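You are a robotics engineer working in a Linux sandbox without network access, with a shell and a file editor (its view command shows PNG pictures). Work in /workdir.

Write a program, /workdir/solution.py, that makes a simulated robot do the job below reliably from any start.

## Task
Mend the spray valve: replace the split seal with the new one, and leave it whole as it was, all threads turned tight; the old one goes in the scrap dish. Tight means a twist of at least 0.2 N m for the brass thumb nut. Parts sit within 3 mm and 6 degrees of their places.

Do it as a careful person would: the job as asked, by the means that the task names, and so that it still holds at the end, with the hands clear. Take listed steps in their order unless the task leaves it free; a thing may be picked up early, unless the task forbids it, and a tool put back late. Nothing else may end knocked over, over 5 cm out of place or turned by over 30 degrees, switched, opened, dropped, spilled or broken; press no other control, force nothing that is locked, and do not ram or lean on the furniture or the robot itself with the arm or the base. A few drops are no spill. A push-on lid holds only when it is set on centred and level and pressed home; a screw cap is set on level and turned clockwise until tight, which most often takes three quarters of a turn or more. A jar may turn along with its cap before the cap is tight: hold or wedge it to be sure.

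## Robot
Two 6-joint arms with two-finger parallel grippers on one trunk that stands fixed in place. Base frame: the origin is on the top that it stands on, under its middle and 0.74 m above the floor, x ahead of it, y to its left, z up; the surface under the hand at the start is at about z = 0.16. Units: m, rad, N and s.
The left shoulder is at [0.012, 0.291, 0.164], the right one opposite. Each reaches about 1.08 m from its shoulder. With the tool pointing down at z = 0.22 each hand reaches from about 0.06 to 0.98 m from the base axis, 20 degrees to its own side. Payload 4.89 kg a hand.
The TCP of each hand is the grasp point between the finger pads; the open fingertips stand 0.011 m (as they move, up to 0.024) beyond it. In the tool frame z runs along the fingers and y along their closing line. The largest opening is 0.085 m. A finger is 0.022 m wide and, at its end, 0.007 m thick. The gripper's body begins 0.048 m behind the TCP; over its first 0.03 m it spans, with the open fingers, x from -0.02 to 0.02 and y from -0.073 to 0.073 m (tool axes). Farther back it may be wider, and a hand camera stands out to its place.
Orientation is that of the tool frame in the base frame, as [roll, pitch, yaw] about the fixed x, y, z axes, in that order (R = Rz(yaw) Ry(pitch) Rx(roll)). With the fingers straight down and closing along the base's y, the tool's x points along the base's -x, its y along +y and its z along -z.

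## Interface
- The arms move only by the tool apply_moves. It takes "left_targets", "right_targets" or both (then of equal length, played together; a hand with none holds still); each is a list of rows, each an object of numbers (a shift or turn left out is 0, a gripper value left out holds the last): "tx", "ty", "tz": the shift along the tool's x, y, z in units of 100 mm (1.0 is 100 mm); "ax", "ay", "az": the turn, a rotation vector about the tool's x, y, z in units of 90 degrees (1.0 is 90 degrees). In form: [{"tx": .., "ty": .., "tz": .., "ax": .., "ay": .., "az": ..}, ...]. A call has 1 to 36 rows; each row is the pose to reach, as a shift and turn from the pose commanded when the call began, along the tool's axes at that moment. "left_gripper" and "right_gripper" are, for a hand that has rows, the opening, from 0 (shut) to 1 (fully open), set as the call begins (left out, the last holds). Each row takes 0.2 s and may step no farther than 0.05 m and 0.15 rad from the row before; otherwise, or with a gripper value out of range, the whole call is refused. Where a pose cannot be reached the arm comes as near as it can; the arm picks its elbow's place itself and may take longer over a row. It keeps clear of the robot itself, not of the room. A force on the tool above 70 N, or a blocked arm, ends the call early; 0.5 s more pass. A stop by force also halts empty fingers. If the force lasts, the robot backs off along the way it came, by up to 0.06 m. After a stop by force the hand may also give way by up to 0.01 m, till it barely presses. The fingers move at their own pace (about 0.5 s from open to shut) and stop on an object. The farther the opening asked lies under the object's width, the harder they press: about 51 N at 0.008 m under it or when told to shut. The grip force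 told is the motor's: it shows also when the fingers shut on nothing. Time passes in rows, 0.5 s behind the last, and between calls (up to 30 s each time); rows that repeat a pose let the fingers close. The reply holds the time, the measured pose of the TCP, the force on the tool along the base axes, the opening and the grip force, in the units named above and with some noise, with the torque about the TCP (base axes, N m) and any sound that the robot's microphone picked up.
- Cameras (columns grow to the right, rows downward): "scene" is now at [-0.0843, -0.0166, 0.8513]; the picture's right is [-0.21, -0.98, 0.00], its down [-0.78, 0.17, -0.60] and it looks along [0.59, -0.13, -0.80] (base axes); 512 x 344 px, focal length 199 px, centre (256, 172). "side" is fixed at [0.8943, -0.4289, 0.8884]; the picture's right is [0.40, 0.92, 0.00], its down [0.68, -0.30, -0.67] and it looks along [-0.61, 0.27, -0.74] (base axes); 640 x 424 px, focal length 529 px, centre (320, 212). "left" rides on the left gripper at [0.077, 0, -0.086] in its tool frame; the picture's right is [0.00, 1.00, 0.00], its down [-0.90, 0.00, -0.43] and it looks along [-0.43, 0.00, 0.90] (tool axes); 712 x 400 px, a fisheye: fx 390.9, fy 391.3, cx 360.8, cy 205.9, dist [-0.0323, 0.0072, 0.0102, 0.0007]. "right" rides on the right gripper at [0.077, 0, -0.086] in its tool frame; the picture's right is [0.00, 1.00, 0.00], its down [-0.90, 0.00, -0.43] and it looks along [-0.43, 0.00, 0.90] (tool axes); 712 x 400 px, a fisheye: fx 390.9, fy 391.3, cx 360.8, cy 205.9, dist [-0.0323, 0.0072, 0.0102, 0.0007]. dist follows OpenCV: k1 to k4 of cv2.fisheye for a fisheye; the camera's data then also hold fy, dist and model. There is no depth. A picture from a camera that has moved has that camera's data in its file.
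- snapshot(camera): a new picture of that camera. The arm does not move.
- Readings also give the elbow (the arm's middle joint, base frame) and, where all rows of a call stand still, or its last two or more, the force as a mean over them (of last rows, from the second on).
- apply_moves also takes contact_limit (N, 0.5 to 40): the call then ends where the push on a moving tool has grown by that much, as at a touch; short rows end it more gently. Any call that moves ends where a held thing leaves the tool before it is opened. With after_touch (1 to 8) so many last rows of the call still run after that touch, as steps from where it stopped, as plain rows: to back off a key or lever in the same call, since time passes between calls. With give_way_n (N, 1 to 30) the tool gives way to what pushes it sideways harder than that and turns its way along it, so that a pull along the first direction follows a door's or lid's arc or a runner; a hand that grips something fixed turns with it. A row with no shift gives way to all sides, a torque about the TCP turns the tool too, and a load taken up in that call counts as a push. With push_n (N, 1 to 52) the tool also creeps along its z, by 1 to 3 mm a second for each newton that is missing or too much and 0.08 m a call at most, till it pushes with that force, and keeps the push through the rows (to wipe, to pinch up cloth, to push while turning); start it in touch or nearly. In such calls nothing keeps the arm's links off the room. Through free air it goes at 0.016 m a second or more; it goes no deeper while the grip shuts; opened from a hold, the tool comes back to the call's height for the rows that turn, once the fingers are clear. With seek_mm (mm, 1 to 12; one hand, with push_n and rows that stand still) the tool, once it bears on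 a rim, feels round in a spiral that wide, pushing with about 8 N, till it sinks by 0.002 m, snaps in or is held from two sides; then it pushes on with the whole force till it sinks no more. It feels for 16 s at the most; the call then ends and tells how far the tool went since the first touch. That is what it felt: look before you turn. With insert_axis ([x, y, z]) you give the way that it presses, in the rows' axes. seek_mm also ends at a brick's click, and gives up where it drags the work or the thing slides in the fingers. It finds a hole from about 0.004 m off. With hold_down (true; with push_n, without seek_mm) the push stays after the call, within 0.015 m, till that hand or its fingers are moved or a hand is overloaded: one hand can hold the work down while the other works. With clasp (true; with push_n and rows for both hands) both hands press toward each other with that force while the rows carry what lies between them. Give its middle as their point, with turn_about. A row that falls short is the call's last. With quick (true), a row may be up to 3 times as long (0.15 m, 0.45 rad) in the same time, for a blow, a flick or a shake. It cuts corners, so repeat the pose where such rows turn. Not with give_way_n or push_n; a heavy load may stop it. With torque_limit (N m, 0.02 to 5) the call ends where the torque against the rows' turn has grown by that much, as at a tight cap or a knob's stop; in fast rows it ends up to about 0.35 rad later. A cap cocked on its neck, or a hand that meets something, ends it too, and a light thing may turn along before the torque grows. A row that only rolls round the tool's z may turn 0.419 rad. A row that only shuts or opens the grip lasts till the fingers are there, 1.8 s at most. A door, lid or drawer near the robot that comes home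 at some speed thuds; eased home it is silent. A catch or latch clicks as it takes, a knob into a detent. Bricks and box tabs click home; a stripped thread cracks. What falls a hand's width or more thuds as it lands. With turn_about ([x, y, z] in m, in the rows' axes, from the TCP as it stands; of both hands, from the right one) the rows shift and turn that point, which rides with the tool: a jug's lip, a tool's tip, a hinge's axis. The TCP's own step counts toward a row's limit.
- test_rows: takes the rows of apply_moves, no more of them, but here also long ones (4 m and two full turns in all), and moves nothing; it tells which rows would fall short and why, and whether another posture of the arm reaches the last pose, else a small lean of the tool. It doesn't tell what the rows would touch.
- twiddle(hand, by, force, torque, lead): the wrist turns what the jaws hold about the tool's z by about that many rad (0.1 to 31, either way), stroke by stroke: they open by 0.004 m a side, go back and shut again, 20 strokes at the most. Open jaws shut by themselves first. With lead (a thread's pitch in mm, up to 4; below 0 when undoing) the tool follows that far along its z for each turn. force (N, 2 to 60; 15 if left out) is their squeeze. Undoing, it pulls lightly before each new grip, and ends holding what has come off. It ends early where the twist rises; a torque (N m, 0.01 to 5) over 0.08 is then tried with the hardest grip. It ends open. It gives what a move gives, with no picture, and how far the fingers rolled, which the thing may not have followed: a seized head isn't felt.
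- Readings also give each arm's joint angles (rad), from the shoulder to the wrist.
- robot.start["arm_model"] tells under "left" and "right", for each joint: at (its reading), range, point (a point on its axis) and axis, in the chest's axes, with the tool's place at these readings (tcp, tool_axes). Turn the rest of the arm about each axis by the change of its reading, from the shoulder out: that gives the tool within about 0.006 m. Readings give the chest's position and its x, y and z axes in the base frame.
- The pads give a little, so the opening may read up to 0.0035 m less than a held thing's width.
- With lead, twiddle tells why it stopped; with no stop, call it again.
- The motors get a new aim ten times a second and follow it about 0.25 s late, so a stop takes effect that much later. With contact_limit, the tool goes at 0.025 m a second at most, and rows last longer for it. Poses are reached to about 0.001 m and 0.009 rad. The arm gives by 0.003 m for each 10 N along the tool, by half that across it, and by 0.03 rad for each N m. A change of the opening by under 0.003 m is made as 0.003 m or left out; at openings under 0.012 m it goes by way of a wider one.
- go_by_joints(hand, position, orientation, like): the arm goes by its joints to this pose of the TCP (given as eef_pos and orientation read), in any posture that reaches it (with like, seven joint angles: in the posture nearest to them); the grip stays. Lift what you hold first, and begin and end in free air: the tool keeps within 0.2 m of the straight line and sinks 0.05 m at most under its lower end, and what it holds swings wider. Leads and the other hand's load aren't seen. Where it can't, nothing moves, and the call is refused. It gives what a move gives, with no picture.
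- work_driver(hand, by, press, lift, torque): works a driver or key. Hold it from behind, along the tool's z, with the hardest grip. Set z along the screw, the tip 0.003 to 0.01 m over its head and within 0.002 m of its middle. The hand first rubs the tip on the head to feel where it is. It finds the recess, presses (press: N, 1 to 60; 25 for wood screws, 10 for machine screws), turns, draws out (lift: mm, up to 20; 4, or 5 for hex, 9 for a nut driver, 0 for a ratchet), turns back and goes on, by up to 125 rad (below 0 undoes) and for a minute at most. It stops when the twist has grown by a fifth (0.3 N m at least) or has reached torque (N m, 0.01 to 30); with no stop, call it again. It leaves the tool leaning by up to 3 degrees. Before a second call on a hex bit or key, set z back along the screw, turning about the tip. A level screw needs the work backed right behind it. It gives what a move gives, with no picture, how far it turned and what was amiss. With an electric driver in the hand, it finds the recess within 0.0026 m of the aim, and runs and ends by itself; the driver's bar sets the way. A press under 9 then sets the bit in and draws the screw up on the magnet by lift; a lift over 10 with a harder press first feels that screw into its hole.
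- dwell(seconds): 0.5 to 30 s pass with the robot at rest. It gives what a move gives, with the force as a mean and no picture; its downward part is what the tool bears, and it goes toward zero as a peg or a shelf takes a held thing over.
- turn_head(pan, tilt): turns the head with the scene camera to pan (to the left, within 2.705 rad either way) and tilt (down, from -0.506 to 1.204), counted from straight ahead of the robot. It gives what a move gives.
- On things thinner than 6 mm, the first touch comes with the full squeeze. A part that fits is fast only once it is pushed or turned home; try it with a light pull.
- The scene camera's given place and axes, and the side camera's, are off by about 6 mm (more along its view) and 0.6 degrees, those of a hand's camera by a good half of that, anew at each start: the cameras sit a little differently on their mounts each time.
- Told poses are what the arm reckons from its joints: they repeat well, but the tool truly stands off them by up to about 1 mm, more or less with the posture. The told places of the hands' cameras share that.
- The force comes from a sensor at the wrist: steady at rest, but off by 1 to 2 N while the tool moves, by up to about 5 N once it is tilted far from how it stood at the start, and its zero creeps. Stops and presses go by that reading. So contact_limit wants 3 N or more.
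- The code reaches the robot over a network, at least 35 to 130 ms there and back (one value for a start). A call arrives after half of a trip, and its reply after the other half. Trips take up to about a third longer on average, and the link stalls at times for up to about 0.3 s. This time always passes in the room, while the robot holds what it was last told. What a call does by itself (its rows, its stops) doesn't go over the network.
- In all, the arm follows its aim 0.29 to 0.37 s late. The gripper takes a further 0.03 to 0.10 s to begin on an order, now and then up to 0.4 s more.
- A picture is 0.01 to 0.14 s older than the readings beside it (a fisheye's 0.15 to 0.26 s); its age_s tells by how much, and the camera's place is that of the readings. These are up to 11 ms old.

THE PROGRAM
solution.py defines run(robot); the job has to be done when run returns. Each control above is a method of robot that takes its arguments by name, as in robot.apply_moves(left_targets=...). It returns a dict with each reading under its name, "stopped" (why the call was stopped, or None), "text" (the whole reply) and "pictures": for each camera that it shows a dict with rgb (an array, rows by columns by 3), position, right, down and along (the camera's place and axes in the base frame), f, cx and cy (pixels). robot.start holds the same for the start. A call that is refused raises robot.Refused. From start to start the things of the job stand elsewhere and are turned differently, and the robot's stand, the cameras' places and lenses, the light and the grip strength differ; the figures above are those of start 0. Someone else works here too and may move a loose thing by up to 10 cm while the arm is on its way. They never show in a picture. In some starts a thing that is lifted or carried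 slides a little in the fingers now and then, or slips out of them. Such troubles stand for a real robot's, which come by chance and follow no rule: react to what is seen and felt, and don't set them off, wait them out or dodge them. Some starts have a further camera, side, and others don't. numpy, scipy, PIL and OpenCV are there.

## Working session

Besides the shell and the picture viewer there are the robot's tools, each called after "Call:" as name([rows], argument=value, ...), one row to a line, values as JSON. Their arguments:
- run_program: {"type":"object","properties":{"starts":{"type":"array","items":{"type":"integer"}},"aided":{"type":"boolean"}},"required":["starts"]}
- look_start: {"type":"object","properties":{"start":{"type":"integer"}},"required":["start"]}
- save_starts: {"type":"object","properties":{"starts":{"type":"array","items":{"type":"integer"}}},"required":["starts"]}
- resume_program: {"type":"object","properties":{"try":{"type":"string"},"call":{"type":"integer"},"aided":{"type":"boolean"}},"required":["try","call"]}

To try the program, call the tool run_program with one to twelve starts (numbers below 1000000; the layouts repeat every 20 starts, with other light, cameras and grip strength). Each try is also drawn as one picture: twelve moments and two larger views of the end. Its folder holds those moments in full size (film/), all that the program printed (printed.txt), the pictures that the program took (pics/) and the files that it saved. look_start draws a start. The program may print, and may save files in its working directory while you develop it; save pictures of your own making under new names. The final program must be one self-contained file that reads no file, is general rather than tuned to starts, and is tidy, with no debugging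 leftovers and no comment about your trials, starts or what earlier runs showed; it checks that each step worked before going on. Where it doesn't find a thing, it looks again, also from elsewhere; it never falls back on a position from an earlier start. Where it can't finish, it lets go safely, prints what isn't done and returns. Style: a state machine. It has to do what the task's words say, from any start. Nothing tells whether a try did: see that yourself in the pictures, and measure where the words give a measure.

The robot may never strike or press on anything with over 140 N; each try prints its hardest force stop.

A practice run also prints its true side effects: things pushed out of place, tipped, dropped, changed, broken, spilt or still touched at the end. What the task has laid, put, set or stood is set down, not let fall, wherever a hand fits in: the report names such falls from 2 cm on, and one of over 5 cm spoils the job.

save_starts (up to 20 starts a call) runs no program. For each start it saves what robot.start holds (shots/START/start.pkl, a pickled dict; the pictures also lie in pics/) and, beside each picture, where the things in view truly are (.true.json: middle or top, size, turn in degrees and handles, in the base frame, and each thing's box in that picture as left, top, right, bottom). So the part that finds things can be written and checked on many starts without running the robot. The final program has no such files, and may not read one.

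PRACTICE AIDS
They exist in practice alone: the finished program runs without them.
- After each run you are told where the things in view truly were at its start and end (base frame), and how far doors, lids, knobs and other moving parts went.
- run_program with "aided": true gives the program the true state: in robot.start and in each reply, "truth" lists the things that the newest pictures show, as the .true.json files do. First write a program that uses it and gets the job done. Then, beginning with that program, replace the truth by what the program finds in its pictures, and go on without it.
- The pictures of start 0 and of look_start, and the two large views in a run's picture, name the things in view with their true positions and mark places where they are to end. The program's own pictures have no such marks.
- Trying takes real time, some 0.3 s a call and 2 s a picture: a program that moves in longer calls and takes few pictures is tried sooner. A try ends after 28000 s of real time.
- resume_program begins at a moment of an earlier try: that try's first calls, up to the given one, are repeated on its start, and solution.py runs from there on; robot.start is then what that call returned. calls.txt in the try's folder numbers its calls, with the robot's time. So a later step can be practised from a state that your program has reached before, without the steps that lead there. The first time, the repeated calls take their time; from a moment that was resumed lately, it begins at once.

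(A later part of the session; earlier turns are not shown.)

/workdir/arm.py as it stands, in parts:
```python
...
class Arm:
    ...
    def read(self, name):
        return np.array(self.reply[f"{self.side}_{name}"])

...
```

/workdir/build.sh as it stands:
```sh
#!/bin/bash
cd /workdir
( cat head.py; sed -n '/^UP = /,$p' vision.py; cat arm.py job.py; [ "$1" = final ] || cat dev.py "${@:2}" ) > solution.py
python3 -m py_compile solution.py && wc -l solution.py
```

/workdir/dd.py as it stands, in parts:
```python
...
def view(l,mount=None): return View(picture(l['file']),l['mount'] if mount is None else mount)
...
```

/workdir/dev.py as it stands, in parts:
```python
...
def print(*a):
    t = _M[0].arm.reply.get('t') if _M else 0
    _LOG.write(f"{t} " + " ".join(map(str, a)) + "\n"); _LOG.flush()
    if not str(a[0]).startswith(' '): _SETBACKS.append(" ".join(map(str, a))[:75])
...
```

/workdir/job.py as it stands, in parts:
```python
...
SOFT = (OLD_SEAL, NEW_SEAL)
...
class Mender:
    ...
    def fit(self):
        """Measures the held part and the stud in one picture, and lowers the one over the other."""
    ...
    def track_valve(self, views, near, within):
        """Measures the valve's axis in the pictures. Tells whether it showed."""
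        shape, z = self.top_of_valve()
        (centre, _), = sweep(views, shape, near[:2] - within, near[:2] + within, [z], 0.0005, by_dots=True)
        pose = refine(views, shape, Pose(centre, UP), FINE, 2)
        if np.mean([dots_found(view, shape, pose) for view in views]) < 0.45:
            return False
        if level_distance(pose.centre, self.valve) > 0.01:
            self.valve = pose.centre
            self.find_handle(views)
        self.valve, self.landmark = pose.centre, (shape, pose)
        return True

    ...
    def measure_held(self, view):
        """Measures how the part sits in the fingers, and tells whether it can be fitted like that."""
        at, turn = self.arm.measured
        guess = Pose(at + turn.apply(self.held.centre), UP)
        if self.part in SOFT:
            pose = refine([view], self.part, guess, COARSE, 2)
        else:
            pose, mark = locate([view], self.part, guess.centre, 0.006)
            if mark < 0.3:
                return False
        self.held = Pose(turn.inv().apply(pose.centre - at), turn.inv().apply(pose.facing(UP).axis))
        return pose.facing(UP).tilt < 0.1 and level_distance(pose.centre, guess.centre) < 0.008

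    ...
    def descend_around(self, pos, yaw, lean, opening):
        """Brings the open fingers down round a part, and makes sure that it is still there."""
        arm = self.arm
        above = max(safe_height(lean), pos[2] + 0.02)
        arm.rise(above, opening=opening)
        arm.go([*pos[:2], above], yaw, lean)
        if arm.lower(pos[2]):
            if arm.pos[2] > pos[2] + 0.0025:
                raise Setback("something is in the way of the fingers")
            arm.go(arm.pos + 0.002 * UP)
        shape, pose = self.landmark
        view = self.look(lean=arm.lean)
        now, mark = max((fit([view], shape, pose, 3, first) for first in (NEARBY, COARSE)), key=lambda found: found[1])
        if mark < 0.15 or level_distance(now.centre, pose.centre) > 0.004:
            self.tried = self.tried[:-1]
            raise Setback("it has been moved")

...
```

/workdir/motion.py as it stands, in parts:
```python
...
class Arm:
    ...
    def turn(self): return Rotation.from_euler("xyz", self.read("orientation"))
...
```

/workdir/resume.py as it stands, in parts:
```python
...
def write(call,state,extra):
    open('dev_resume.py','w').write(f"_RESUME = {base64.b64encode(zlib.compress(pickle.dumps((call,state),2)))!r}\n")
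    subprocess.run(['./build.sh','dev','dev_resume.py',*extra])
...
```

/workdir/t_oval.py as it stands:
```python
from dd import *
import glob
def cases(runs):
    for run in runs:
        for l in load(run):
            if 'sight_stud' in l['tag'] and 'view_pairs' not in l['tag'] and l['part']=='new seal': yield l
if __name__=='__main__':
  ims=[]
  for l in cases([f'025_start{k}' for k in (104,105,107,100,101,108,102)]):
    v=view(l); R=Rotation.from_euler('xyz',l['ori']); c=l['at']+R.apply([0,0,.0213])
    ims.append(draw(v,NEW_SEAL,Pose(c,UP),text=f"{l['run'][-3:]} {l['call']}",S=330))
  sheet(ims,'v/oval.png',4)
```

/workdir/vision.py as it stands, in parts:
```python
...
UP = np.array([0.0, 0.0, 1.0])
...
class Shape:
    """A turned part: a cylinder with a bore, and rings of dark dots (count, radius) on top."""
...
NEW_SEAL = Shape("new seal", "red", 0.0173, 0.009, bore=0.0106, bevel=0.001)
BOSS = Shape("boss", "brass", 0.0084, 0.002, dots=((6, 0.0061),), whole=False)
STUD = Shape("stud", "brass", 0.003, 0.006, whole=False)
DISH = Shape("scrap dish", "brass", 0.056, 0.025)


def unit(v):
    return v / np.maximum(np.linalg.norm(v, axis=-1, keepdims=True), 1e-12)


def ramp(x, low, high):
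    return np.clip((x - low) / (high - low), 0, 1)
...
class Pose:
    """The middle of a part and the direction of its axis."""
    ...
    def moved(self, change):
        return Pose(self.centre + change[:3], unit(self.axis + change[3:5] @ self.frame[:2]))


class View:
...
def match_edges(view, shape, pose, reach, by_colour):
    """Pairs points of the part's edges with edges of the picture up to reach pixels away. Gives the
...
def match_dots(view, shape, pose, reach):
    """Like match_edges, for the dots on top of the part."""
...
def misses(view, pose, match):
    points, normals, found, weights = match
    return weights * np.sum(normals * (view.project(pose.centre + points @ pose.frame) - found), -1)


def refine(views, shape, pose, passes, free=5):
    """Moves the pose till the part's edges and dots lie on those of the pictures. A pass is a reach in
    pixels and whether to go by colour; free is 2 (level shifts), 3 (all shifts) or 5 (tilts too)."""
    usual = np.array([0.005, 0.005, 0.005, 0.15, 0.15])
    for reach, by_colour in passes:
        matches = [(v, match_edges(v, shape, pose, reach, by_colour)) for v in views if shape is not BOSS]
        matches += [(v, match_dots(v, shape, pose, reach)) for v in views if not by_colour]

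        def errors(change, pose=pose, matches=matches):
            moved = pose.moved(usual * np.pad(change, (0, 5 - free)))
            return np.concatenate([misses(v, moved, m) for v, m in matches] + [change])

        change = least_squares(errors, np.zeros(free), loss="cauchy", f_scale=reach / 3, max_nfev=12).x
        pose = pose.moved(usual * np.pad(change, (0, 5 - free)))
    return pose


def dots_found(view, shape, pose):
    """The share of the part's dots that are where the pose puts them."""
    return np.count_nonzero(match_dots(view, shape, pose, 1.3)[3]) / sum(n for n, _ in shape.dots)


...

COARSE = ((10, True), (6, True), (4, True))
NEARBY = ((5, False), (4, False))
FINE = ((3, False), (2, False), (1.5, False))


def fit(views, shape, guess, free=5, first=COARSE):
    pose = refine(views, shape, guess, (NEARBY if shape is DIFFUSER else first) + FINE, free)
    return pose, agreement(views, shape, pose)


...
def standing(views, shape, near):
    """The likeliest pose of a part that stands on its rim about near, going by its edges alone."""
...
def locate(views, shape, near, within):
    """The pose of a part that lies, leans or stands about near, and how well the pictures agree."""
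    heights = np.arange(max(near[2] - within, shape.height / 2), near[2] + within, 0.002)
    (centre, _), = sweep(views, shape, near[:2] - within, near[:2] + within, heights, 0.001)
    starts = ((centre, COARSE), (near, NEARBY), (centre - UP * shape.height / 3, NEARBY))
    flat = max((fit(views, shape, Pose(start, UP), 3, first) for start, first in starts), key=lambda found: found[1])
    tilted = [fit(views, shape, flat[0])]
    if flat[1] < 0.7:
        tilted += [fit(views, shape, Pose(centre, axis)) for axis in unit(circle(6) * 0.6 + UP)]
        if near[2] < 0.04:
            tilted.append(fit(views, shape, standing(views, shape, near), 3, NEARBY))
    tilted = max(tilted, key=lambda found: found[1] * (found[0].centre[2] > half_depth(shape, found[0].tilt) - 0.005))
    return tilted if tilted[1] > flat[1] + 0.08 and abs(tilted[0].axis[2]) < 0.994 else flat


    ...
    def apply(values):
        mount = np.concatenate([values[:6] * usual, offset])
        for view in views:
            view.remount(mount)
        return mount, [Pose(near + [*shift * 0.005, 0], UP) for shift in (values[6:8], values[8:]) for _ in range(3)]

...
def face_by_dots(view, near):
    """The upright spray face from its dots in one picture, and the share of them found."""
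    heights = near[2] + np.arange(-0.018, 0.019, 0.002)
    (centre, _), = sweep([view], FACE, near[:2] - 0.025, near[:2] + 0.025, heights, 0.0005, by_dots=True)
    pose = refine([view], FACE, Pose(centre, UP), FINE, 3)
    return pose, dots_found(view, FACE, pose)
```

View /workdir/v/oval.png

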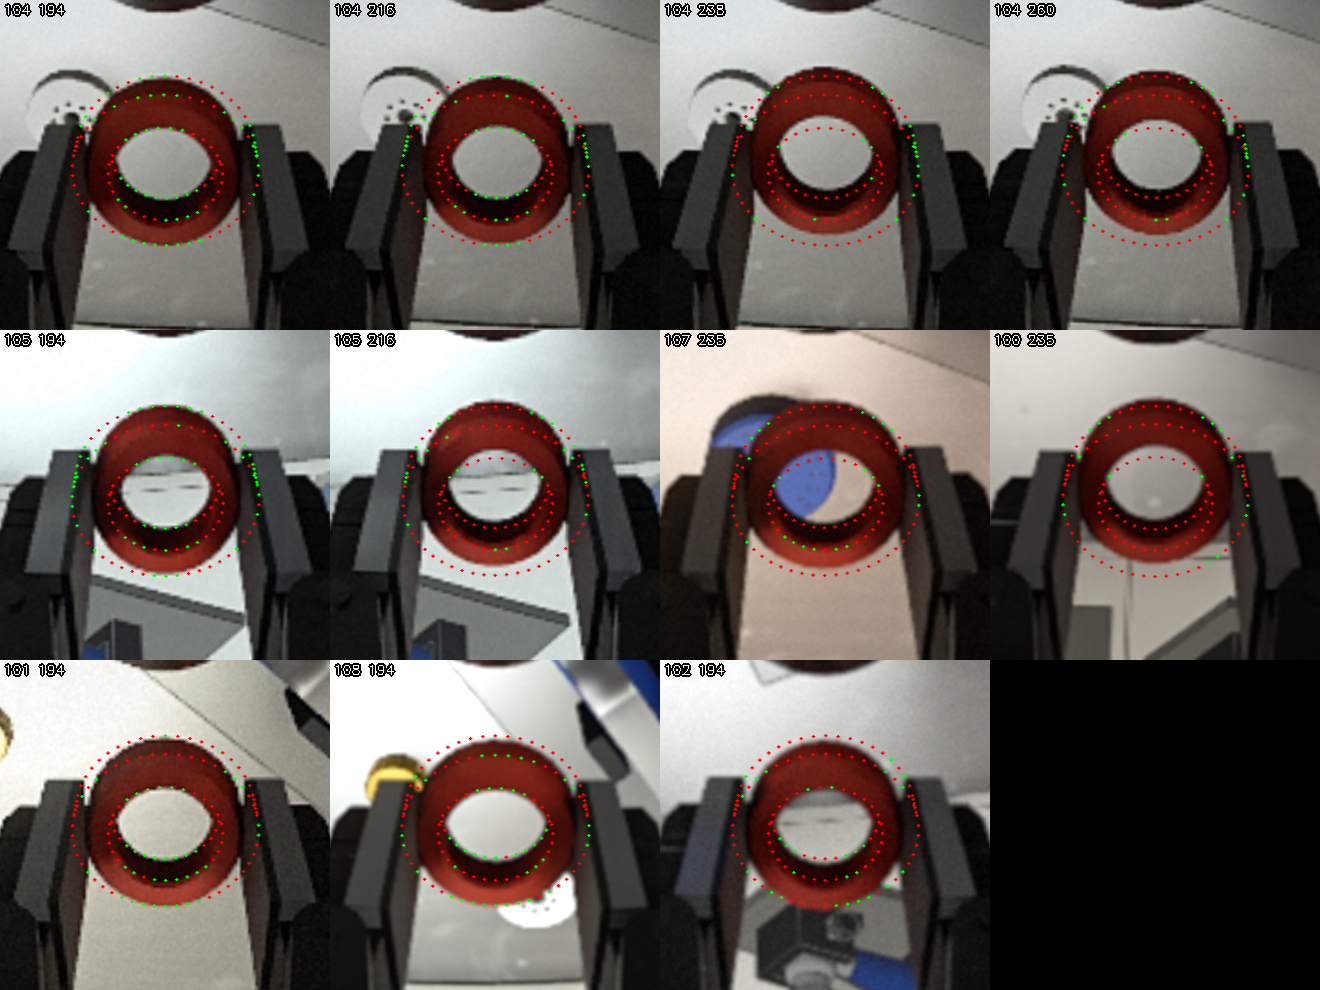

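```bash
cd /workdir; cp job.py job_v25.py; cp vision.py vision_v25.py; cp arm.py arm_v25.py; grep -n "refine(\|fit(" vision.py job.py | grep -v "def "; python3 - <<'E'
import re
s=open('vision.py').read()
old=s[s.index('def refine('):s.index('def dots_found(')]
new='''def refine(views, shape, pose, passes, freedom):
    """Moves the pose till the part's edges and dots lie on those of the pictures. A pass is a reach in
    pixels and whether to go by colour; freedom holds the changes allowed, each at its usual size."""
    for reach, by_colour in passes:
        matches = [(v, match_edges(v, shape, pose, reach, by_colour)) for v in views if shape is not BOSS]
        matches += [(v, match_dots(v, shape, pose, reach)) for v in views if not by_colour]

        def errors(change, pose=pose, matches=matches):
            return np.concatenate([misses(v, pose.moved(change @ freedom), m) for v, m in matches] + [change])

        change = least_squares(errors, np.zeros(len(freedom)), loss="cauchy", f_scale=reach / 3, max_nfev=12).x
        pose = pose.moved(change @ freedom)
    return pose


'''
s=s.replace(old,new)
s=s.replace('''COARSE = ((10, True), (6, True), (4, True))
NEARBY = ((5, False), (4, False))
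FINE = ((3, False), (2, False), (1.5, False))


''','')
s=s.replace('''DISH = Shape("scrap dish", "brass", 0.056, 0.025)
''','''DISH = Shape("scrap dish", "brass", 0.056, 0.025)

COARSE = ((10, True), (6, True), (4, True))
NEARBY = ((5, False), (4, False))
FINE = ((3, False), (2, False), (1.5, False))
SHIFT_AND_TILT = np.diag([0.005, 0.005, 0.005, 0.15, 0.15])
SHIFT, LEVEL_SHIFT = SHIFT_AND_TILT[:3], SHIFT_AND_TILT[:2]
''')
s=s.replace("def fit(views, shape, guess, free=5, first=COARSE):","def fit(views, shape, guess, freedom=SHIFT_AND_TILT, first=COARSE):")
s=s.replace("+ FINE, free)","+ FINE, freedom)")
s=s.replace("Pose(start, UP), 3, first)","Pose(start, UP), SHIFT, first)").replace("standing(views, shape, near), 3, NEARBY)","standing(views, shape, near), SHIFT, NEARBY)").replace("FINE, 3)","FINE, SHIFT)")
open('vision.py','w').write(s)
s=open('job.py').read()
s=s.replace("FINE, 2)","FINE, LEVEL_SHIFT)").replace("pose, 3, first)","pose, SHIFT, first)")
s=s.replace('''        guess = Pose(at + turn.apply(self.held.centre), UP)
        if self.part in SOFT:
            pose = refine([view], self.part, guess, COARSE, 2)
''','''        guess = Pose(at + turn.apply(self.held.centre * [1, 0, 1]), UP)
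        if self.part in SOFT:
            along_pads = np.array([[*turn.apply([0.005, 0, 0]), 0, 0]])
            pose = refine([view], self.part, guess, COARSE, along_pads)
''')
s=s.replace('''        """Measures how the part sits in the fingers, and tells whether it can be fitted like that."""''','''        """Measures how the part sits in the fingers, and tells whether it can be fitted like that. A seal
        is squeezed out of round, so it is measured along the pads only."""''')
open('job.py','w').write(s)
E
grep -n "refine(\|fit(" vision.py job.py | grep -v "def "
cat > t_oval2.py <<'E'
from t_oval import *
ims=[]
for l in cases([f'025_start{k}' for k in range(100,112)]):
    v=view(l); R=Rotation.from_euler('xyz',l['ori']); out=[]
    for x0 in (0,-.003,.003,.006):
        c=l['at']+R.apply([x0,0,.0213])
        p=refine([v],NEW_SEAL,Pose(c,UP),COARSE,np.array([[*R.apply([.005,0,0]),0,0]])); out.append(R.inv().apply(p.centre-l['at'])[0]*1e3)
    print(l['run'],l['call'],np.round(out,1))
E
python3 t_oval2.py
```

```text
vision.py:362:    pose = refine(views, shape, guess, (NEARBY if shape is DIFFUSER else first) + FINE, free)
vision.py:391:    flat = max((fit(views, shape, Pose(start, UP), 3, first) for start, first in starts), key=lambda found: found[1])
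vision.py:392:    tilted = [fit(views, shape, flat[0])]
vision.py:394:        tilted += [fit(views, shape, Pose(centre, axis)) for axis in unit(circle(6) * 0.6 + UP)]
vision.py:396:            tilted.append(fit(views, shape, standing(views, shape, near), 3, NEARBY))
vision.py:457:    pose = refine([view], FACE, Pose(centre, UP), FINE, 3)
job.py:412:        pose = refine(views, shape, Pose(centre, UP), FINE, 2)
job.py:441:                    stud = refine([view], STUD, guess, ((4, True),) + FINE, 2)
job.py:464:            pose = refine([view], self.part, guess, COARSE, 2)
job.py:613:        now, mark = max((fit([view], shape, pose, 3, first) for first in (NEARBY, COARSE)), key=lambda found: found[1])
vision.py:361:    pose = refine(views, shape, guess, (NEARBY if shape is DIFFUSER else first) + FINE, freedom)
vision.py:390:    flat = max((fit(views, shape, Pose(start, UP), SHIFT, first) for start, first in starts), key=lambda found: found[1])
vision.py:391:    tilted = [fit(views, shape, flat[0])]
vision.py:393:        tilted += [fit(views, shape, Pose(centre, axis)) for axis in unit(circle(6) * 0.6 + UP)]
vision.py:395:            tilted.append(fit(views, shape, standing(views, shape, near), SHIFT, NEARBY))
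vision.py:456:    pose = refine([view], FACE, Pose(centre, UP), FINE, SHIFT)
job.py:412:        pose = refine(views, shape, Pose(centre, UP), FINE, LEVEL_SHIFT)
job.py:441:                    stud = refine([view], STUD, guess, ((4, True),) + FINE, LEVEL_SHIFT)
job.py:466:            pose = refine([view], self.part, guess, COARSE, along_pads)
job.py:615:        now, mark = max((fit([view], shape, pose, SHIFT, first) for first in (NEARBY, COARSE)), key=lambda found: found[1])
025_start100 235 [1.7 1.6 1.8 2.3]
025_start101 194 [-0.3 -0.3 -0.2  0.4]
025_start102 194 [-1.5 -1.5 -1.4  4. ]
025_start103 194 [0.2 0.1 0.4 1.8]
025_start104 194 [-0.9 -0.9 -0.8  0.5]
025_start104 216 [-0.6 -0.5 -0.5  1.2]
025_start104 238 [1.6 1.2 1.6 2.3]
025_start104 260 [1.2 1.  1.4 2. ]
025_start105 194 [-0.3 -0.3 -0.3  0.7]
025_start105 216 [0.7 0.7 0.7 1.5]
025_start106 221 [-1.3 -1.3 -1.3  1.1]
025_start107 235 [0.8 0.7 0.8 1.2]
025_start108 194 [-1.4 -1.4 -0.6  0.1]
025_start109 192 [-1.1 -1.2 -0.6  3. ]
025_start110 194 [-0.5 -0.5 -0.2  0.6]
025_start111 194 [-0.4 -0.6  0.7  1. ]
```

```bash
cd /workdir; ./build.sh dev; cat > brief.sh <<'E'
#!/bin/bash
for d in runs/$1_*; do echo "== ${d#runs/} $(tail -1 $d/log.txt | cut -d' ' -f1)"; grep -E "examine|close|held \[|track False|first touch|heard|hardest|leant" $d/log.txt | awk '{ if ($2=="examine") printf "e%s/%s ", $(NF-2), $(NF-4); else if ($2=="close") {if (n++%2) printf "c%s ", $NF} else if ($2=="held") printf "h(%s %s %s %s) ", $3,$4,$5,$7; else printf "<%s %s> ", $2, $NF } END {print ""}' | sed 's#/t0##g; s/ True//g'; done
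E
chmod +x brief.sh
```

```text
1344 solution.py
```

Call:
run_program(starts=[112,113,114,115,116,117,118,119,124,144,164,184], aided=false)

```text
start 112: the program ran to its end; ended at 677 s after 397 calls; force stops 0; side effects: none; picture: runs/026_start112/film.png
truly, at the start (base frame, m): clamped spray valve middle [0.293, 0.006, 0.059], turned -122.0 degrees; new seal middle [0.257, -0.249, 0.013], turned -172.0 degrees; spray face middle [0.263, -0.041, 0.1], turned -122.0 degrees; brass thumb nut middle [0.263, -0.041, 0.117], turned -122.0 degrees; spv scrap top [0.312, 0.238, 0.004], turned -129.0 degrees; spray valve leaflet middle [0.528, 0.063, 0.133], turned -89.0 degrees; scrap dish middle [0.312, 0.238, 0.013], turned -129.0 degrees; spares board middle [0.311, -0.222, 0.004], turned -104.0 degrees
truly, at the end (base frame, m): clamped spray valve middle [0.292, 0.006, 0.059], turned -123.0 degrees; new seal middle [0.262, -0.04, 0.094], turned 177.0 degrees; spray face middle [0.262, -0.041, 0.1], turned -148.0 degrees; brass thumb nut middle [0.262, -0.04, 0.117], turned 53.0 degrees; split seal middle [0.314, 0.239, 0.009], turned -118.0 degrees; spv scrap top [0.312, 0.238, 0.004], turned -129.0 degrees; scrap dish middle [0.312, 0.238, 0.013], turned -129.0 degrees; spray valve leaflet middle [0.528, 0.063, 0.133], turned -89.0 degrees
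grasp (split seal): it did not come up | The nut is tightened to 0.34 N m. | The valve is mended and the split seal is in the dish.

start 113: the program ran to its end; ended at 622 s after 370 calls; force stops 0; side effects: none; picture: runs/026_start113/film.png
truly, at the start (base frame, m): clamped spray valve middle [0.205, -0.016, 0.059], turned -54.0 degrees; new seal middle [0.304, -0.2, 0.013], turned -174.0 degrees; spray face middle [0.237, -0.061, 0.1], turned -54.0 degrees; brass thumb nut middle [0.237, -0.061, 0.117], turned -54.0 degrees; spv scrap top [0.334, 0.226, 0.004], turned -99.0 degrees; spray valve leaflet middle [0.556, -0.164, 0.133], turned -94.0 degrees; spares board middle [0.325, -0.25, 0.004], turned -79.0 degrees; scrap dish middle [0.334, 0.226, 0.013], turned -99.0 degrees; yellow bowl middle [0.98, 0.39, 0.189], turned -90.0 degrees; blue mug middle [1.05, 0.165, 0.206], turned -90.0 degrees
truly, at the end (base frame, m): clamped spray valve middle [0.204, -0.017, 0.059], turned -54.0 degrees; new seal middle [0.236, -0.061, 0.094], turned 172.0 degrees; spray face middle [0.236, -0.061, 0.1], turned -71.0 degrees; brass thumb nut middle [0.237, -0.061, 0.117], turned 120.0 degrees; split seal middle [0.334, 0.228, 0.009], turned -54.0 degrees; spv scrap top [0.334, 0.226, 0.004], turned -99.0 degrees; scrap dish middle [0.334, 0.226, 0.013], turned -99.0 degrees
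The nut is tightened to 0.37 N m. | The valve is mended and the split seal is in the dish.

start 114: the program ran to its end; ended at 597 s after 354 calls; force stops 0; side effects: none; picture: runs/026_start114/film.png
truly, at the start (base frame, m): clamped spray valve middle [0.261, -0.046, 0.059], turned -68.0 degrees; new seal middle [0.289, -0.286, 0.013], turned 138.0 degrees; spray face middle [0.281, -0.097, 0.1], turned -68.0 degrees; brass thumb nut middle [0.281, -0.097, 0.117], turned -68.0 degrees; spv scrap top [0.37, 0.144, 0.004], turned -88.0 degrees; spray valve leaflet middle [0.566, -0.024, 0.133], turned -84.0 degrees; scrap dish middle [0.37, 0.144, 0.013], turned -88.0 degrees; bench cloth middle [1.031, -0.592, 0.163], its own corners [[0.93, -0.469, 0.163], [0.924, -0.705, 0.163], [1.126, -0.712, 0.163], [1.131, -0.476, 0.163]], 100% lying open
truly, at the end (base frame, m): clamped spray valve middle [0.261, -0.045, 0.059], turned -68.0 degrees; new seal middle [0.28, -0.096, 0.094], turned 140.0 degrees; spray face middle [0.282, -0.096, 0.101], turned -68.0 degrees; brass thumb nut middle [0.281, -0.096, 0.117], turned -156.0 degrees; split seal middle [0.371, 0.146, 0.009], turned -71.0 degrees; spv scrap top [0.37, 0.144, 0.004], turned -88.0 degrees; scrap dish middle [0.37, 0.144, 0.013], turned -88.0 degrees; spray valve leaflet middle [0.566, -0.024, 0.133], turned -84.0 degrees
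The nut is tightened to 0.35 N m. | The valve is mended and the split seal is in the dish.

start 115: the program ran to its end; ended at 619 s after 368 calls; force stops 0; side effects: none; picture: runs/026_start115/film.png
truly, at the start (base frame, m): clamped spray valve middle [0.325, 0.035, 0.059], turned -76.0 degrees; new seal middle [0.339, -0.121, 0.01], turned 115.0 degrees; spray face middle [0.339, -0.018, 0.1], turned -76.0 degrees; brass thumb nut middle [0.339, -0.018, 0.117], turned -76.0 degrees; spv scrap top [0.339, 0.268, 0.004], turned -81.0 degrees; spray valve leaflet middle [0.554, -0.033, 0.133], turned -91.0 degrees; scrap dish middle [0.339, 0.268, 0.013], turned -81.0 degrees; spares board middle [0.312, -0.195, 0.004], turned -97.0 degrees
truly, at the end (base frame, m): clamped spray valve middle [0.325, 0.035, 0.059], turned -76.0 degrees; new seal middle [0.338, -0.019, 0.094], turned 33.0 degrees; spray face middle [0.339, -0.018, 0.101], turned -75.0 degrees; brass thumb nut middle [0.339, -0.018, 0.117], turned 158.0 degrees; split seal middle [0.339, 0.267, 0.009], turned -72.0 degrees; spv scrap top [0.339, 0.268, 0.004], turned -81.0 degrees; scrap dish middle [0.339, 0.268, 0.013], turned -81.0 degrees; spray valve leaflet middle [0.554, -0.033, 0.133], turned -91.0 degrees
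The nut is tightened to 0.50 N m. | The valve is mended and the split seal is in the dish.

start 116: the program ran to its end; ended at 568 s after 347 calls; force stops 0; side effects: none; picture: runs/026_start116/film.png
truly, at the start (base frame, m): clamped spray valve middle [0.201, 0.046, 0.059], turned -45.0 degrees; new seal middle [0.362, -0.154, 0.013], turned 94.0 degrees; spray face middle [0.24, 0.007, 0.1], turned -45.0 degrees; brass thumb nut middle [0.24, 0.007, 0.117], turned -45.0 degrees; spv scrap top [0.364, 0.269, 0.004], turned -89.0 degrees; spray valve leaflet middle [0.563, -0.107, 0.133], turned -89.0 degrees; scrap dish middle [0.364, 0.269, 0.013], turned -89.0 degrees; spares board middle [0.347, -0.194, 0.004], turned -77.0 degrees
truly, at the end (base frame, m): clamped spray valve middle [0.201, 0.046, 0.059], turned -45.0 degrees; new seal middle [0.239, 0.006, 0.094], turned 94.0 degrees; spray face middle [0.24, 0.007, 0.101], turned -45.0 degrees; brass thumb nut middle [0.24, 0.007, 0.117], turned -148.0 degrees; split seal middle [0.364, 0.269, 0.009], turned -42.0 degrees; spv scrap top [0.365, 0.269, 0.004], turned -89.0 degrees; scrap dish middle [0.365, 0.269, 0.013], turned -89.0 degrees
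The nut is tightened to 0.40 N m. | The valve is mended and the split seal is in the dish.

start 117: the program ran to its end; ended at 625 s after 372 calls; force stops 0; side effects: none; picture: runs/026_start117/film.png
truly, at the start (base frame, m): clamped spray valve middle [0.196, -0.014, 0.059], turned -101.0 degrees; new seal middle [0.3, -0.281, 0.013], turned 110.0 degrees; spray face middle [0.185, -0.068, 0.1], turned -101.0 degrees; brass thumb nut middle [0.185, -0.068, 0.117], turned -101.0 degrees; spv scrap top [0.372, 0.2, 0.004], turned -114.0 degrees; spray valve leaflet middle [0.568, -0.124, 0.133], turned -93.0 degrees; scrap dish middle [0.372, 0.2, 0.013], turned -114.0 degrees; spares board middle [0.352, -0.264, 0.004], turned -93.0 degrees
truly, at the end (base frame, m): clamped spray valve middle [0.195, -0.014, 0.059], turned -102.0 degrees; new seal middle [0.184, -0.068, 0.094], turned 97.0 degrees; spray face middle [0.184, -0.068, 0.1], turned -126.0 degrees; brass thumb nut middle [0.184, -0.068, 0.117], turned 71.0 degrees; split seal middle [0.374, 0.2, 0.009], turned -106.0 degrees; spv scrap top [0.372, 0.2, 0.004], turned -114.0 degrees; scrap dish middle [0.372, 0.2, 0.013], turned -114.0 degrees; spray valve leaflet middle [0.568, -0.124, 0.133], turned -93.0 degrees
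The nut is tightened to 0.39 N m. | The valve is mended and the split seal is in the dish.

start 118: the program ran to its end; ended at 621 s after 370 calls; force stops 0; side effects: none; picture: runs/026_start118/film.png
truly, at the start (base frame, m): clamped spray valve middle [0.196, -0.061, 0.059], turned -121.0 degrees; new seal middle [0.24, -0.342, 0.013], turned 145.0 degrees; spray face middle [0.167, -0.108, 0.1], turned -121.0 degrees; brass thumb nut middle [0.167, -0.108, 0.117], turned -121.0 degrees; spv scrap top [0.31, 0.155, 0.004], turned -92.0 degrees; spray valve leaflet middle [0.507, -0.085, 0.133], turned -95.0 degrees; spares board middle [0.287, -0.286, 0.004], turned -86.0 degrees; scrap dish middle [0.31, 0.155, 0.013], turned -92.0 degrees
truly, at the end (base frame, m): clamped spray valve middle [0.195, -0.061, 0.059], turned -122.0 degrees; new seal middle [0.166, -0.108, 0.094], turned 133.0 degrees; spray face middle [0.166, -0.109, 0.1], turned -144.0 degrees; brass thumb nut middle [0.166, -0.108, 0.117], turned 71.0 degrees; split seal middle [0.31, 0.154, 0.009], turned -116.0 degrees; spv scrap top [0.31, 0.155, 0.004], turned -92.0 degrees; scrap dish middle [0.31, 0.155, 0.013], turned -92.0 degrees; spray valve leaflet middle [0.507, -0.085, 0.133], turned -95.0 degrees
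The nut is tightened to 0.36 N m. | The valve is mended and the split seal is in the dish.

start 119: the program ran to its end; ended at 667 s after 393 calls; force stops 0; side effects: none; picture: runs/026_start119/film.png
truly, at the start (base frame, m): clamped spray valve middle [0.238, -0.039, 0.059], turned -74.0 degrees; new seal middle [0.386, -0.251, 0.013], turned -162.0 degrees; spray face middle [0.254, -0.092, 0.1], turned -74.0 degrees; brass thumb nut middle [0.254, -0.092, 0.117], turned -74.0 degrees; spv scrap top [0.364, 0.193, 0.004], turned -86.0 degrees; spray valve leaflet middle [0.56, -0.151, 0.133], turned -91.0 degrees; spares board middle [0.342, -0.254, 0.004], turned -88.0 degrees; scrap dish middle [0.364, 0.193, 0.013], turned -86.0 degrees
truly, at the end (base frame, m): clamped spray valve middle [0.238, -0.039, 0.059], turned -74.0 degrees; new seal middle [0.253, -0.092, 0.094], turned -168.0 degrees; spray face middle [0.254, -0.092, 0.101], turned -74.0 degrees; brass thumb nut middle [0.253, -0.092, 0.117], turned -167.0 degrees; split seal middle [0.364, 0.194, 0.009], turned -72.0 degrees; spv scrap top [0.364, 0.193, 0.004], turned -86.0 degrees; scrap dish middle [0.364, 0.193, 0.013], turned -86.0 degrees; spray valve leaflet middle [0.56, -0.151, 0.133], turned -91.0 degrees
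grasp (new seal): it has been moved | The nut is tightened to 0.44 N m. | The valve is mended and the split seal is in the dish.

start 124: the program ran to its end; ended at 601 s after 352 calls; force stops 0; side effects: none; picture: runs/026_start124/film.png
truly, at the start (base frame, m): clamped spray valve middle [0.232, -0.077, 0.059], turned -109.0 degrees; new seal middle [0.283, -0.312, 0.013], turned 100.0 degrees; spray face middle [0.214, -0.129, 0.1], turned -109.0 degrees; brass thumb nut middle [0.214, -0.129, 0.117], turned -109.0 degrees; spv scrap top [0.346, 0.133, 0.004], turned -109.0 degrees; spray valve leaflet middle [0.552, -0.105, 0.133], turned -93.0 degrees; green t-shirt middle [0.392, -0.828, 0.044], its own corners (two of the hem, then the upper outer ends) [[0.297, -0.837, 0.005], [0.402, -0.808, 0.002], [0.311, -0.957, 0.012], [0.322, -0.768, 0.001]], the middle of its top edge [0.503, -0.86, 0.005], 12% lying open; scrap dish middle [0.346, 0.133, 0.013], turned -109.0 degrees; spares board middle [0.34, -0.3, 0.004], turned -90.0 degrees
truly, at the end (base frame, m): clamped spray valve middle [0.231, -0.076, 0.059], turned -109.0 degrees; new seal middle [0.212, -0.128, 0.094], turned 102.0 degrees; spray face middle [0.213, -0.128, 0.101], turned -105.0 degrees; brass thumb nut middle [0.213, -0.128, 0.117], turned 166.0 degrees; split seal middle [0.345, 0.135, 0.009], turned -108.0 degrees; spv scrap top [0.346, 0.133, 0.004], turned -109.0 degrees; scrap dish middle [0.346, 0.133, 0.013], turned -109.0 degrees; spray valve leaflet middle [0.552, -0.105, 0.133], turned -93.0 degrees
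fit (diffuser): the valve is not under it | The nut is tightened to 0.37 N m. | The valve is mended and the split seal is in the dish.

start 144: the program ran to its end; ended at 607 s after 359 calls; force stops 0; side effects: none; picture: runs/026_start144/film.png
truly, at the start (base frame, m): clamped spray valve middle [0.232, -0.077, 0.059], turned -109.0 degrees; new seal middle [0.283, -0.312, 0.013], turned 100.0 degrees; spray face middle [0.214, -0.129, 0.1], turned -109.0 degrees; brass thumb nut middle [0.214, -0.129, 0.117], turned -109.0 degrees; spv scrap top [0.346, 0.133, 0.004], turned -109.0 degrees; spray valve leaflet middle [0.552, -0.105, 0.133], turned -93.0 degrees; spares board middle [0.34, -0.3, 0.004], turned -90.0 degrees; scrap dish middle [0.346, 0.133, 0.013], turned -109.0 degrees
truly, at the end (base frame, m): clamped spray valve middle [0.232, -0.077, 0.059], turned -110.0 degrees; new seal middle [0.214, -0.128, 0.094], turned 93.0 degrees; spray face middle [0.214, -0.129, 0.1], turned -123.0 degrees; brass thumb nut middle [0.214, -0.129, 0.117], turned 64.0 degrees; split seal middle [0.345, 0.133, 0.009], turned -108.0 degrees; spv scrap top [0.346, 0.133, 0.004], turned -109.0 degrees; scrap dish middle [0.346, 0.133, 0.013], turned -109.0 degrees; spray valve leaflet middle [0.552, -0.105, 0.133], turned -93.0 degrees
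The nut is tightened to 0.35 N m. | The valve is mended and the split seal is in the dish.

start 164: the program ran to its end; ended at 656 s after 400 calls; force stops 0; side effects: none; picture: runs/026_start164/film.png
truly, at the start (base frame, m): clamped spray valve middle [0.232, -0.077, 0.059], turned -109.0 degrees; new seal middle [0.283, -0.312, 0.013], turned 100.0 degrees; spray face middle [0.214, -0.129, 0.1], turned -109.0 degrees; brass thumb nut middle [0.214, -0.129, 0.117], turned -109.0 degrees; spv scrap top [0.346, 0.133, 0.004], turned -109.0 degrees; spray valve leaflet middle [0.552, -0.105, 0.133], turned -93.0 degrees; spares board middle [0.34, -0.3, 0.004], turned -90.0 degrees; scrap dish middle [0.346, 0.133, 0.013], turned -109.0 degrees
truly, at the end (base frame, m): clamped spray valve middle [0.231, -0.077, 0.059], turned -110.0 degrees; new seal middle [0.212, -0.129, 0.094], turned 101.0 degrees; spray face middle [0.213, -0.129, 0.101], turned -108.0 degrees; brass thumb nut middle [0.212, -0.129, 0.117], turned 62.0 degrees; split seal middle [0.346, 0.133, 0.009], turned -108.0 degrees; spv scrap top [0.346, 0.133, 0.004], turned -109.0 degrees; scrap dish middle [0.346, 0.133, 0.013], turned -109.0 degrees; spray valve leaflet middle [0.552, -0.105, 0.133], turned -93.0 degrees
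unscrew (thumb nut): stopped in row 2 (left hand): the held thing left the  | grasp (thumb nut): it did not come up | The nut is tightened to 0.36 N m. | The valve is mended and the split seal is in the dish.

start 184: the program ran to its end; ended at 579 s after 353 calls; force stops 0; side effects: none; picture: runs/026_start184/film.png
truly, at the start (base frame, m): clamped spray valve middle [0.232, -0.077, 0.059], turned -109.0 degrees; new seal middle [0.283, -0.312, 0.013], turned 100.0 degrees; spray face middle [0.214, -0.129, 0.1], turned -109.0 degrees; brass thumb nut middle [0.214, -0.129, 0.117], turned -109.0 degrees; spv scrap top [0.346, 0.133, 0.004], turned -109.0 degrees; spray valve leaflet middle [0.552, -0.105, 0.133], turned -93.0 degrees; scrap dish middle [0.346, 0.133, 0.013], turned -109.0 degrees; spares board middle [0.34, -0.3, 0.004], turned -90.0 degrees; green t-shirt middle [0.392, -0.828, 0.044], its own corners (two of the hem, then the upper outer ends) [[0.297, -0.837, 0.005], [0.402, -0.808, 0.002], [0.311, -0.957, 0.012], [0.322, -0.768, 0.001]], the middle of its top edge [0.503, -0.86, 0.005], 12% lying open
truly, at the end (base frame, m): clamped spray valve middle [0.231, -0.076, 0.059], turned -109.0 degrees; new seal middle [0.212, -0.128, 0.094], turned 100.0 degrees; spray face middle [0.212, -0.128, 0.101], turned -107.0 degrees; brass thumb nut middle [0.213, -0.128, 0.117], turned 151.0 degrees; split seal middle [0.346, 0.133, 0.009], turned -108.0 degrees; spv scrap top [0.346, 0.133, 0.004], turned -109.0 degrees; scrap dish middle [0.346, 0.133, 0.013], turned -109.0 degrees; spray valve leaflet middle [0.552, -0.105, 0.133], turned -93.0 degrees
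The nut is tightened to 0.35 N m. | The valve is mended and the split seal is in the dish.
```

```bash
cd /workdir; ./brief.sh 026; sed -n '/== fit diffuser/,/== find spray face/p' runs/026_start124/log.txt | cut -c1-190; sed -n '/== unscrew/,/== find spray face/p' runs/026_start164/log.txt | cut -c1-190; sed -n '/== find new seal/,/== find diffuser/p' runs/026_start115/log.txt | cut -c1-190
```

```text
== 026_start112 677.4
c0.57 e0.86 c0.75 e0.88 c0.67 e0.95 c0.69 e0.33 c0.69 e0.80 e0.89 c0.74 h([0.2 0.0 21.8]) e0.61 e0.95 c0.76 h([0.3 0.2 20.4]) e0.83 e0.87 c0.71 h([-0.0 0.1 16.1]) e0.84 e0.74 c0.62 h([-0.5 0.1 23.5]) c0.52 e0.57 e0.81 
== 026_start113 621.6
c0.51 e0.86 c0.73 e0.84 c0.76 e0.94 c0.83 e0.78 e0.78 c0.71 h([-1.6 0.0 20.4]) e0.60 e0.78 c0.83 h([0.2 0.2 20.8]) e0.89 e0.84 c0.79 h([0.6 0.5 15.5]) e0.85 e0.86 c0.57 h([-0.4 0.0 21.0]) c0.52 e0.47 e0.79 
== 026_start114 597.4
c0.57 e0.75 c0.76 e0.88 c0.59 e0.95 c0.64 e0.83 e0.87 c0.80 h([-0.6 0.0 22.1]) e0.57 e0.95 c0.59 h([0.8 0.3 20.3]) e0.86 e0.87 c0.61 h([0.4 0.4 15.9]) e0.83 e0.76 c0.53 h([1.2 0.4 22.0]) c0.56 e0.58 e0.86 
== 026_start115 619.0
c0.59 e0.83 c0.85 e0.87 c0.86 e0.94 c0.96 e0.83 e0.86/t20 c0.67 e0.92 c0.72 h([0.4 -0.0 21.4]) e0.60 e0.95 c0.82 h([0.2 -0.2 20.3]) e0.91 e0.85 c0.71 h([-0.4 0.0 17.4]) e0.89 e0.81 c0.55 h([0.0 -0.2 22.5]) c0.57 e0.55 e0.78 
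== 026_start116 567.5
c0.60 e0.83 c0.85 e0.78 c0.79 e0.91 c0.83 e0.83 e0.88 c0.84 h([-1.1 0.0 21.2]) e0.53 e0.89 c0.88 h([-0.7 -0.1 19.8]) e0.86 e0.77 c0.82 h([1.0 0.3 16.1]) e0.90 e0.78 c0.70 h([-0.1 -0.1 22.2]) c0.60 e0.55 e0.83 
== 026_start117 624.6
c0.55 e0.86 c0.76 e0.95 c0.80 e0.93 c0.61 e0.87 e0.86 c0.88 h([-1.1 -0.0 21.9]) e0.53 e0.93 c0.64 h([0.6 0.4 21.3]) e0.90 e0.92 c0.78 h([0.4 0.1 16.2]) e0.85 e0.86 c0.68 h([0.2 0.2 22.0]) c0.51 e0.48 e0.81 
== 026_start118 621.3
c0.57 e0.79 c0.70 e0.85 c0.39 e0.97 c0.83 e0.81 e0.80 c0.74 h([-0.5 -0.0 20.8]) e0.52 e0.97 c0.79 h([-0.6 0.1 20.8]) e0.83 e0.84 c0.66 h([0.5 0.2 16.7]) e0.81 e0.71 c0.56 h([-0.1 0.1 22.7]) c0.54 e0.46 e0.78 
== 026_start119 667.4
c0.61 e0.75 c0.75 e0.88 c0.65 e0.96 c0.43 e0.82 e0.87 c0.00 e0.00 e0.86 c0.88 h([-0.8 0.0 21.3]) e0.53 e0.97 c0.80 h([-0.3 -0.2 19.5]) e0.89 e0.89 c0.78 h([0.7 -0.2 16.0]) e0.84 e0.79 c0.59 h([0.1 -0.3 20.7]) c0.56 e0.54 e0.83 
== 026_start124 600.9
c0.58 e0.88 c0.78 e0.90 c0.76 e0.96 c0.83 e0.86 e0.91 c0.90 h([-0.6 -0.0 21.7]) e0.52 e0.95 c0.83 h([-0.1 0.3 14.6]) h([-0.5 0.4 11.0]) e0.90 e0.89 c0.69 h([0.4 0.2 16.0]) e0.85 e0.84 c0.65 h([-1.0 0.5 23.0]) c0.61 e0.57 e0.85 
== 026_start144 607.1
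c0.54 e0.83 c0.69 e0.87 c0.51 e0.95 c0.60 e0.85 e0.89 c0.85 h([-0.1 0.0 21.9]) e0.50 e0.95 c0.74 h([1.1 0.7 18.4]) e0.85 e0.88 c0.67 h([0.7 0.2 16.1]) e0.82 e0.87 c0.68 h([1.3 0.2 21.9]) c0.55 e0.54 e0.85 
== 026_start164 655.8
c0.49 e0.56 c0.61 e0.47 c0.40 e0.74 c0.66 e0.86 c0.79 e0.94 c0.83 e0.80 e0.91 c0.76 h([-0.3 -0.0 21.2]) e0.49 e0.95 c0.76 h([-1.4 -0.2 20.4]) e0.89 e0.85 c0.66 h([0.2 -0.1 21.1]) e0.80 e0.70 c0.55 h([0.1 -0.1 24.9]) c0.51 e0.53 e0.83 
== 026_start184 578.5
c0.53 e0.82 c0.71 e0.88 c0.37 e0.94 c0.81 e0.83 e0.89 c0.83 h([-1.2 -0.0 21.8]) e0.50 e0.95 c0.59 h([-0.3 -0.3 20.4]) e0.83 e0.89 c0.66 h([-0.1 0.1 16.7]) <251 -0.001]}> e0.81 e0.80 c0.63 h([0.5 0.3 23.7]) c0.54 e0.52 e0.85 
375.5  == fit diffuser call 219
377.5    track True [213.7 -128.5 96.8]
377.5    stud [213.7 -128.5 96.8] pic 221
377.5    held [-0.1 0.3 14.6] ok True  w0.0368 g18.4
379.4       223 [213.4 -128.9 113.9] F[-0.1, 0.5, 2.8] T0.0 w0.0368 g17.9 q1.061  
381.6 fit (diffuser): the valve is not under it
381.6  == recover diffuser call 223
383.6  == fit diffuser call 224
385.0    track True [213.6 -128.1 96.8]
385.0    stud [213.6 -128.1 96.8] pic 226
385.0    held [-0.5 0.4 11.0] ok True  w0.0368 g18.3
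386.9       228 [213.8 -129.1 114.0] F[0.0, 0.4, 1.0] T0.0 w0.0368 g18.5 q1.063 7 (left hand): the force on the too 
391.5  == find diffuser call 230
398.9    examine [214.2 -128.7 103.0] -> [213.4 -128.8 103.4] t0 mark 0.90  pic 236
398.9  == find spray face call 236
67.6  == unscrew thumb nut call 41
69.6       44 [213.6 -128.5 136.9] F[-1.1, 0.5, 0.5] T-0.01 w0.04 g0.1 q0.41  
72.8    close spray face [0.3 -0.3 -0.7] mark 0.49
72.8    close spray face [0.3 -0.3 -0.7] mark 0.49
145.6       79 [213.6 -128.0 143.6] F[0.0, 1.1, -0.7] T-0.02 w0.0249 g37.2 q2.702  
148.9       80 [213.3 -127.9 165.5] F[-0.2, -0.1, -0.6] T-0.02 w0.0 g30.8 q2.702 2 (left hand): the held thing left  
150.1 unscrew (thumb nut): stopped in row 2 (left hand): the held thing left the tool; the commanded pose is now the measured one
150.1  == recover thumb nut call 80
151.0  == find thumb nut call 81
158.2    examine [213.3 -127.9 117.0] -> [212.9 -128.3 123.3] t0 mark 0.56  pic 87
158.2  == grasp thumb nut call 87
158.2    plan [212.9 -128.3 143.5] [ 0.  0. -0.]
162.4       91 [212.9 -128.0 143.4] F[0.5, -0.1, 0.6] T0.01 w0.04 g0.1 q1.059  
165.4    close thumb nut [-0.5 -0.1 0.4] mark 0.61
165.4    close thumb nut [-0.4 -0.1 0.3] mark 0.61
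167.1       95 [212.9 -128.4 143.8] F[0.0, 0.3, 0.6] T0.0 w0.0255 g37.2 q1.059 3 (left hand): the force on the too 
170.6 grasp (thumb nut): it did not come up
170.6  == recover thumb nut call 97
172.4  == find thumb nut call 99
179.6    examine [212.9 -128.3 123.3] -> [213.0 -128.1 123.4] t0 mark 0.47  pic 105
179.6  == unscrew thumb nut call 105
186.6    track True [213.1 -128.1 100.5]
188.6       113 [213.8 -128.1 137.1] F[-0.2, 0.3, 0.9] T0.01 w0.0407 g0.1 q0.405  
191.8    close spray face [0.3 -0.1 -0.4] mark 0.40
191.8    close spray face [0.3 -0.1 -0.4] mark 0.40
199.9       120 [213.6 -128.1 143.8] F[-0.1, 0.6, -0.4] T-0.01 w0.0255 g37.7 q2.7  
204.3  == lay thumb nut call 121
204.3    park [200.0 60.0 6.0] -0.00
207.7       124 [199.5 59.7 24.0] F[0.1, 0.4, 1.2] T0.0 w0.0253 g37.7 q0.85 31 (left hand): the force on the to 
217.9  == find thumb nut call 126
231.8    examine [199.4 60.2 10.1] -> [200.3 59.2 7.4] t0 mark 0.74  pic 134
231.8  == find spray face call 134
297.5  == find new seal call 177
306.2    examine [340.0 -122.0 5.0] -> [340.1 -121.8 10.1] t20 mark 0.86  pic 183
306.2  == grasp new seal call 183
306.2    plan [340.2 -119.2 28.9] [ 1.51  0.14 -0.21]
311.2       187 [340.7 -119.5 29.3] F[0.1, -0.2, 0.0] T-0.01 w0.0515 g0.0 q2.339  
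318.7    close new seal [-0.3 0.7 -0.2] mark 0.67
318.7    close new seal [-0.3 0.7 -0.2] mark 0.67
319.8       191 [340.6 -119.2 64.0] F[0.5, 0.1, -0.4] T-0.03 w0.0281 g2.8 q2.339  
324.6  == lay new seal call 193
324.6    park [220.0 110.0 4.5] -0.00
327.9       196 [214.6 109.3 25.7] F[0.0, 0.2, 1.3] T0.01 w0.0281 g2.9 q0.817 31 (left hand): the force on the to 
338.1  == find new seal call 198
352.2    examine [219.8 109.8 5.8] -> [220.4 109.2 5.3] t0 mark 0.92  pic 206
352.2  == grasp new seal call 206
352.2    plan [220.4 109.2 26.2] [ 0.  0. -0.]
356.9       210 [220.1 109.0 26.3] F[0.1, 0.2, 0.4] T0.01 w0.0515 g0.1 q0.7  
364.4    close new seal [-0.9 0.3 -0.1] mark 0.72
364.4    close new seal [-0.9 0.3 -0.1] mark 0.72
366.1       214 [220.5 108.8 61.5] F[-0.2, 0.0, -0.1] T-0.01 w0.0292 g2.1 q0.709  
369.6  == fit new seal call 215
371.9    track True [339.5 -18.4 96.8]
371.9    stud [339.5 -18.4 96.8] pic 217
371.9    held [0.4 -0.0 21.4] ok True  w0.0292 g1.7
373.4       219 [340.2 -18.4 116.0] F[-0.4, 0.1, 0.7] T0.01 w0.0335 g22.4 q0.742 9 (left hand): the force on the too 
377.9  == find new seal call 221
384.9    examine [339.9 -18.3 94.6] -> [339.8 -18.7 94.4] t0 mark 0.60  pic 227
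384.9  == find diffuser call 227
```

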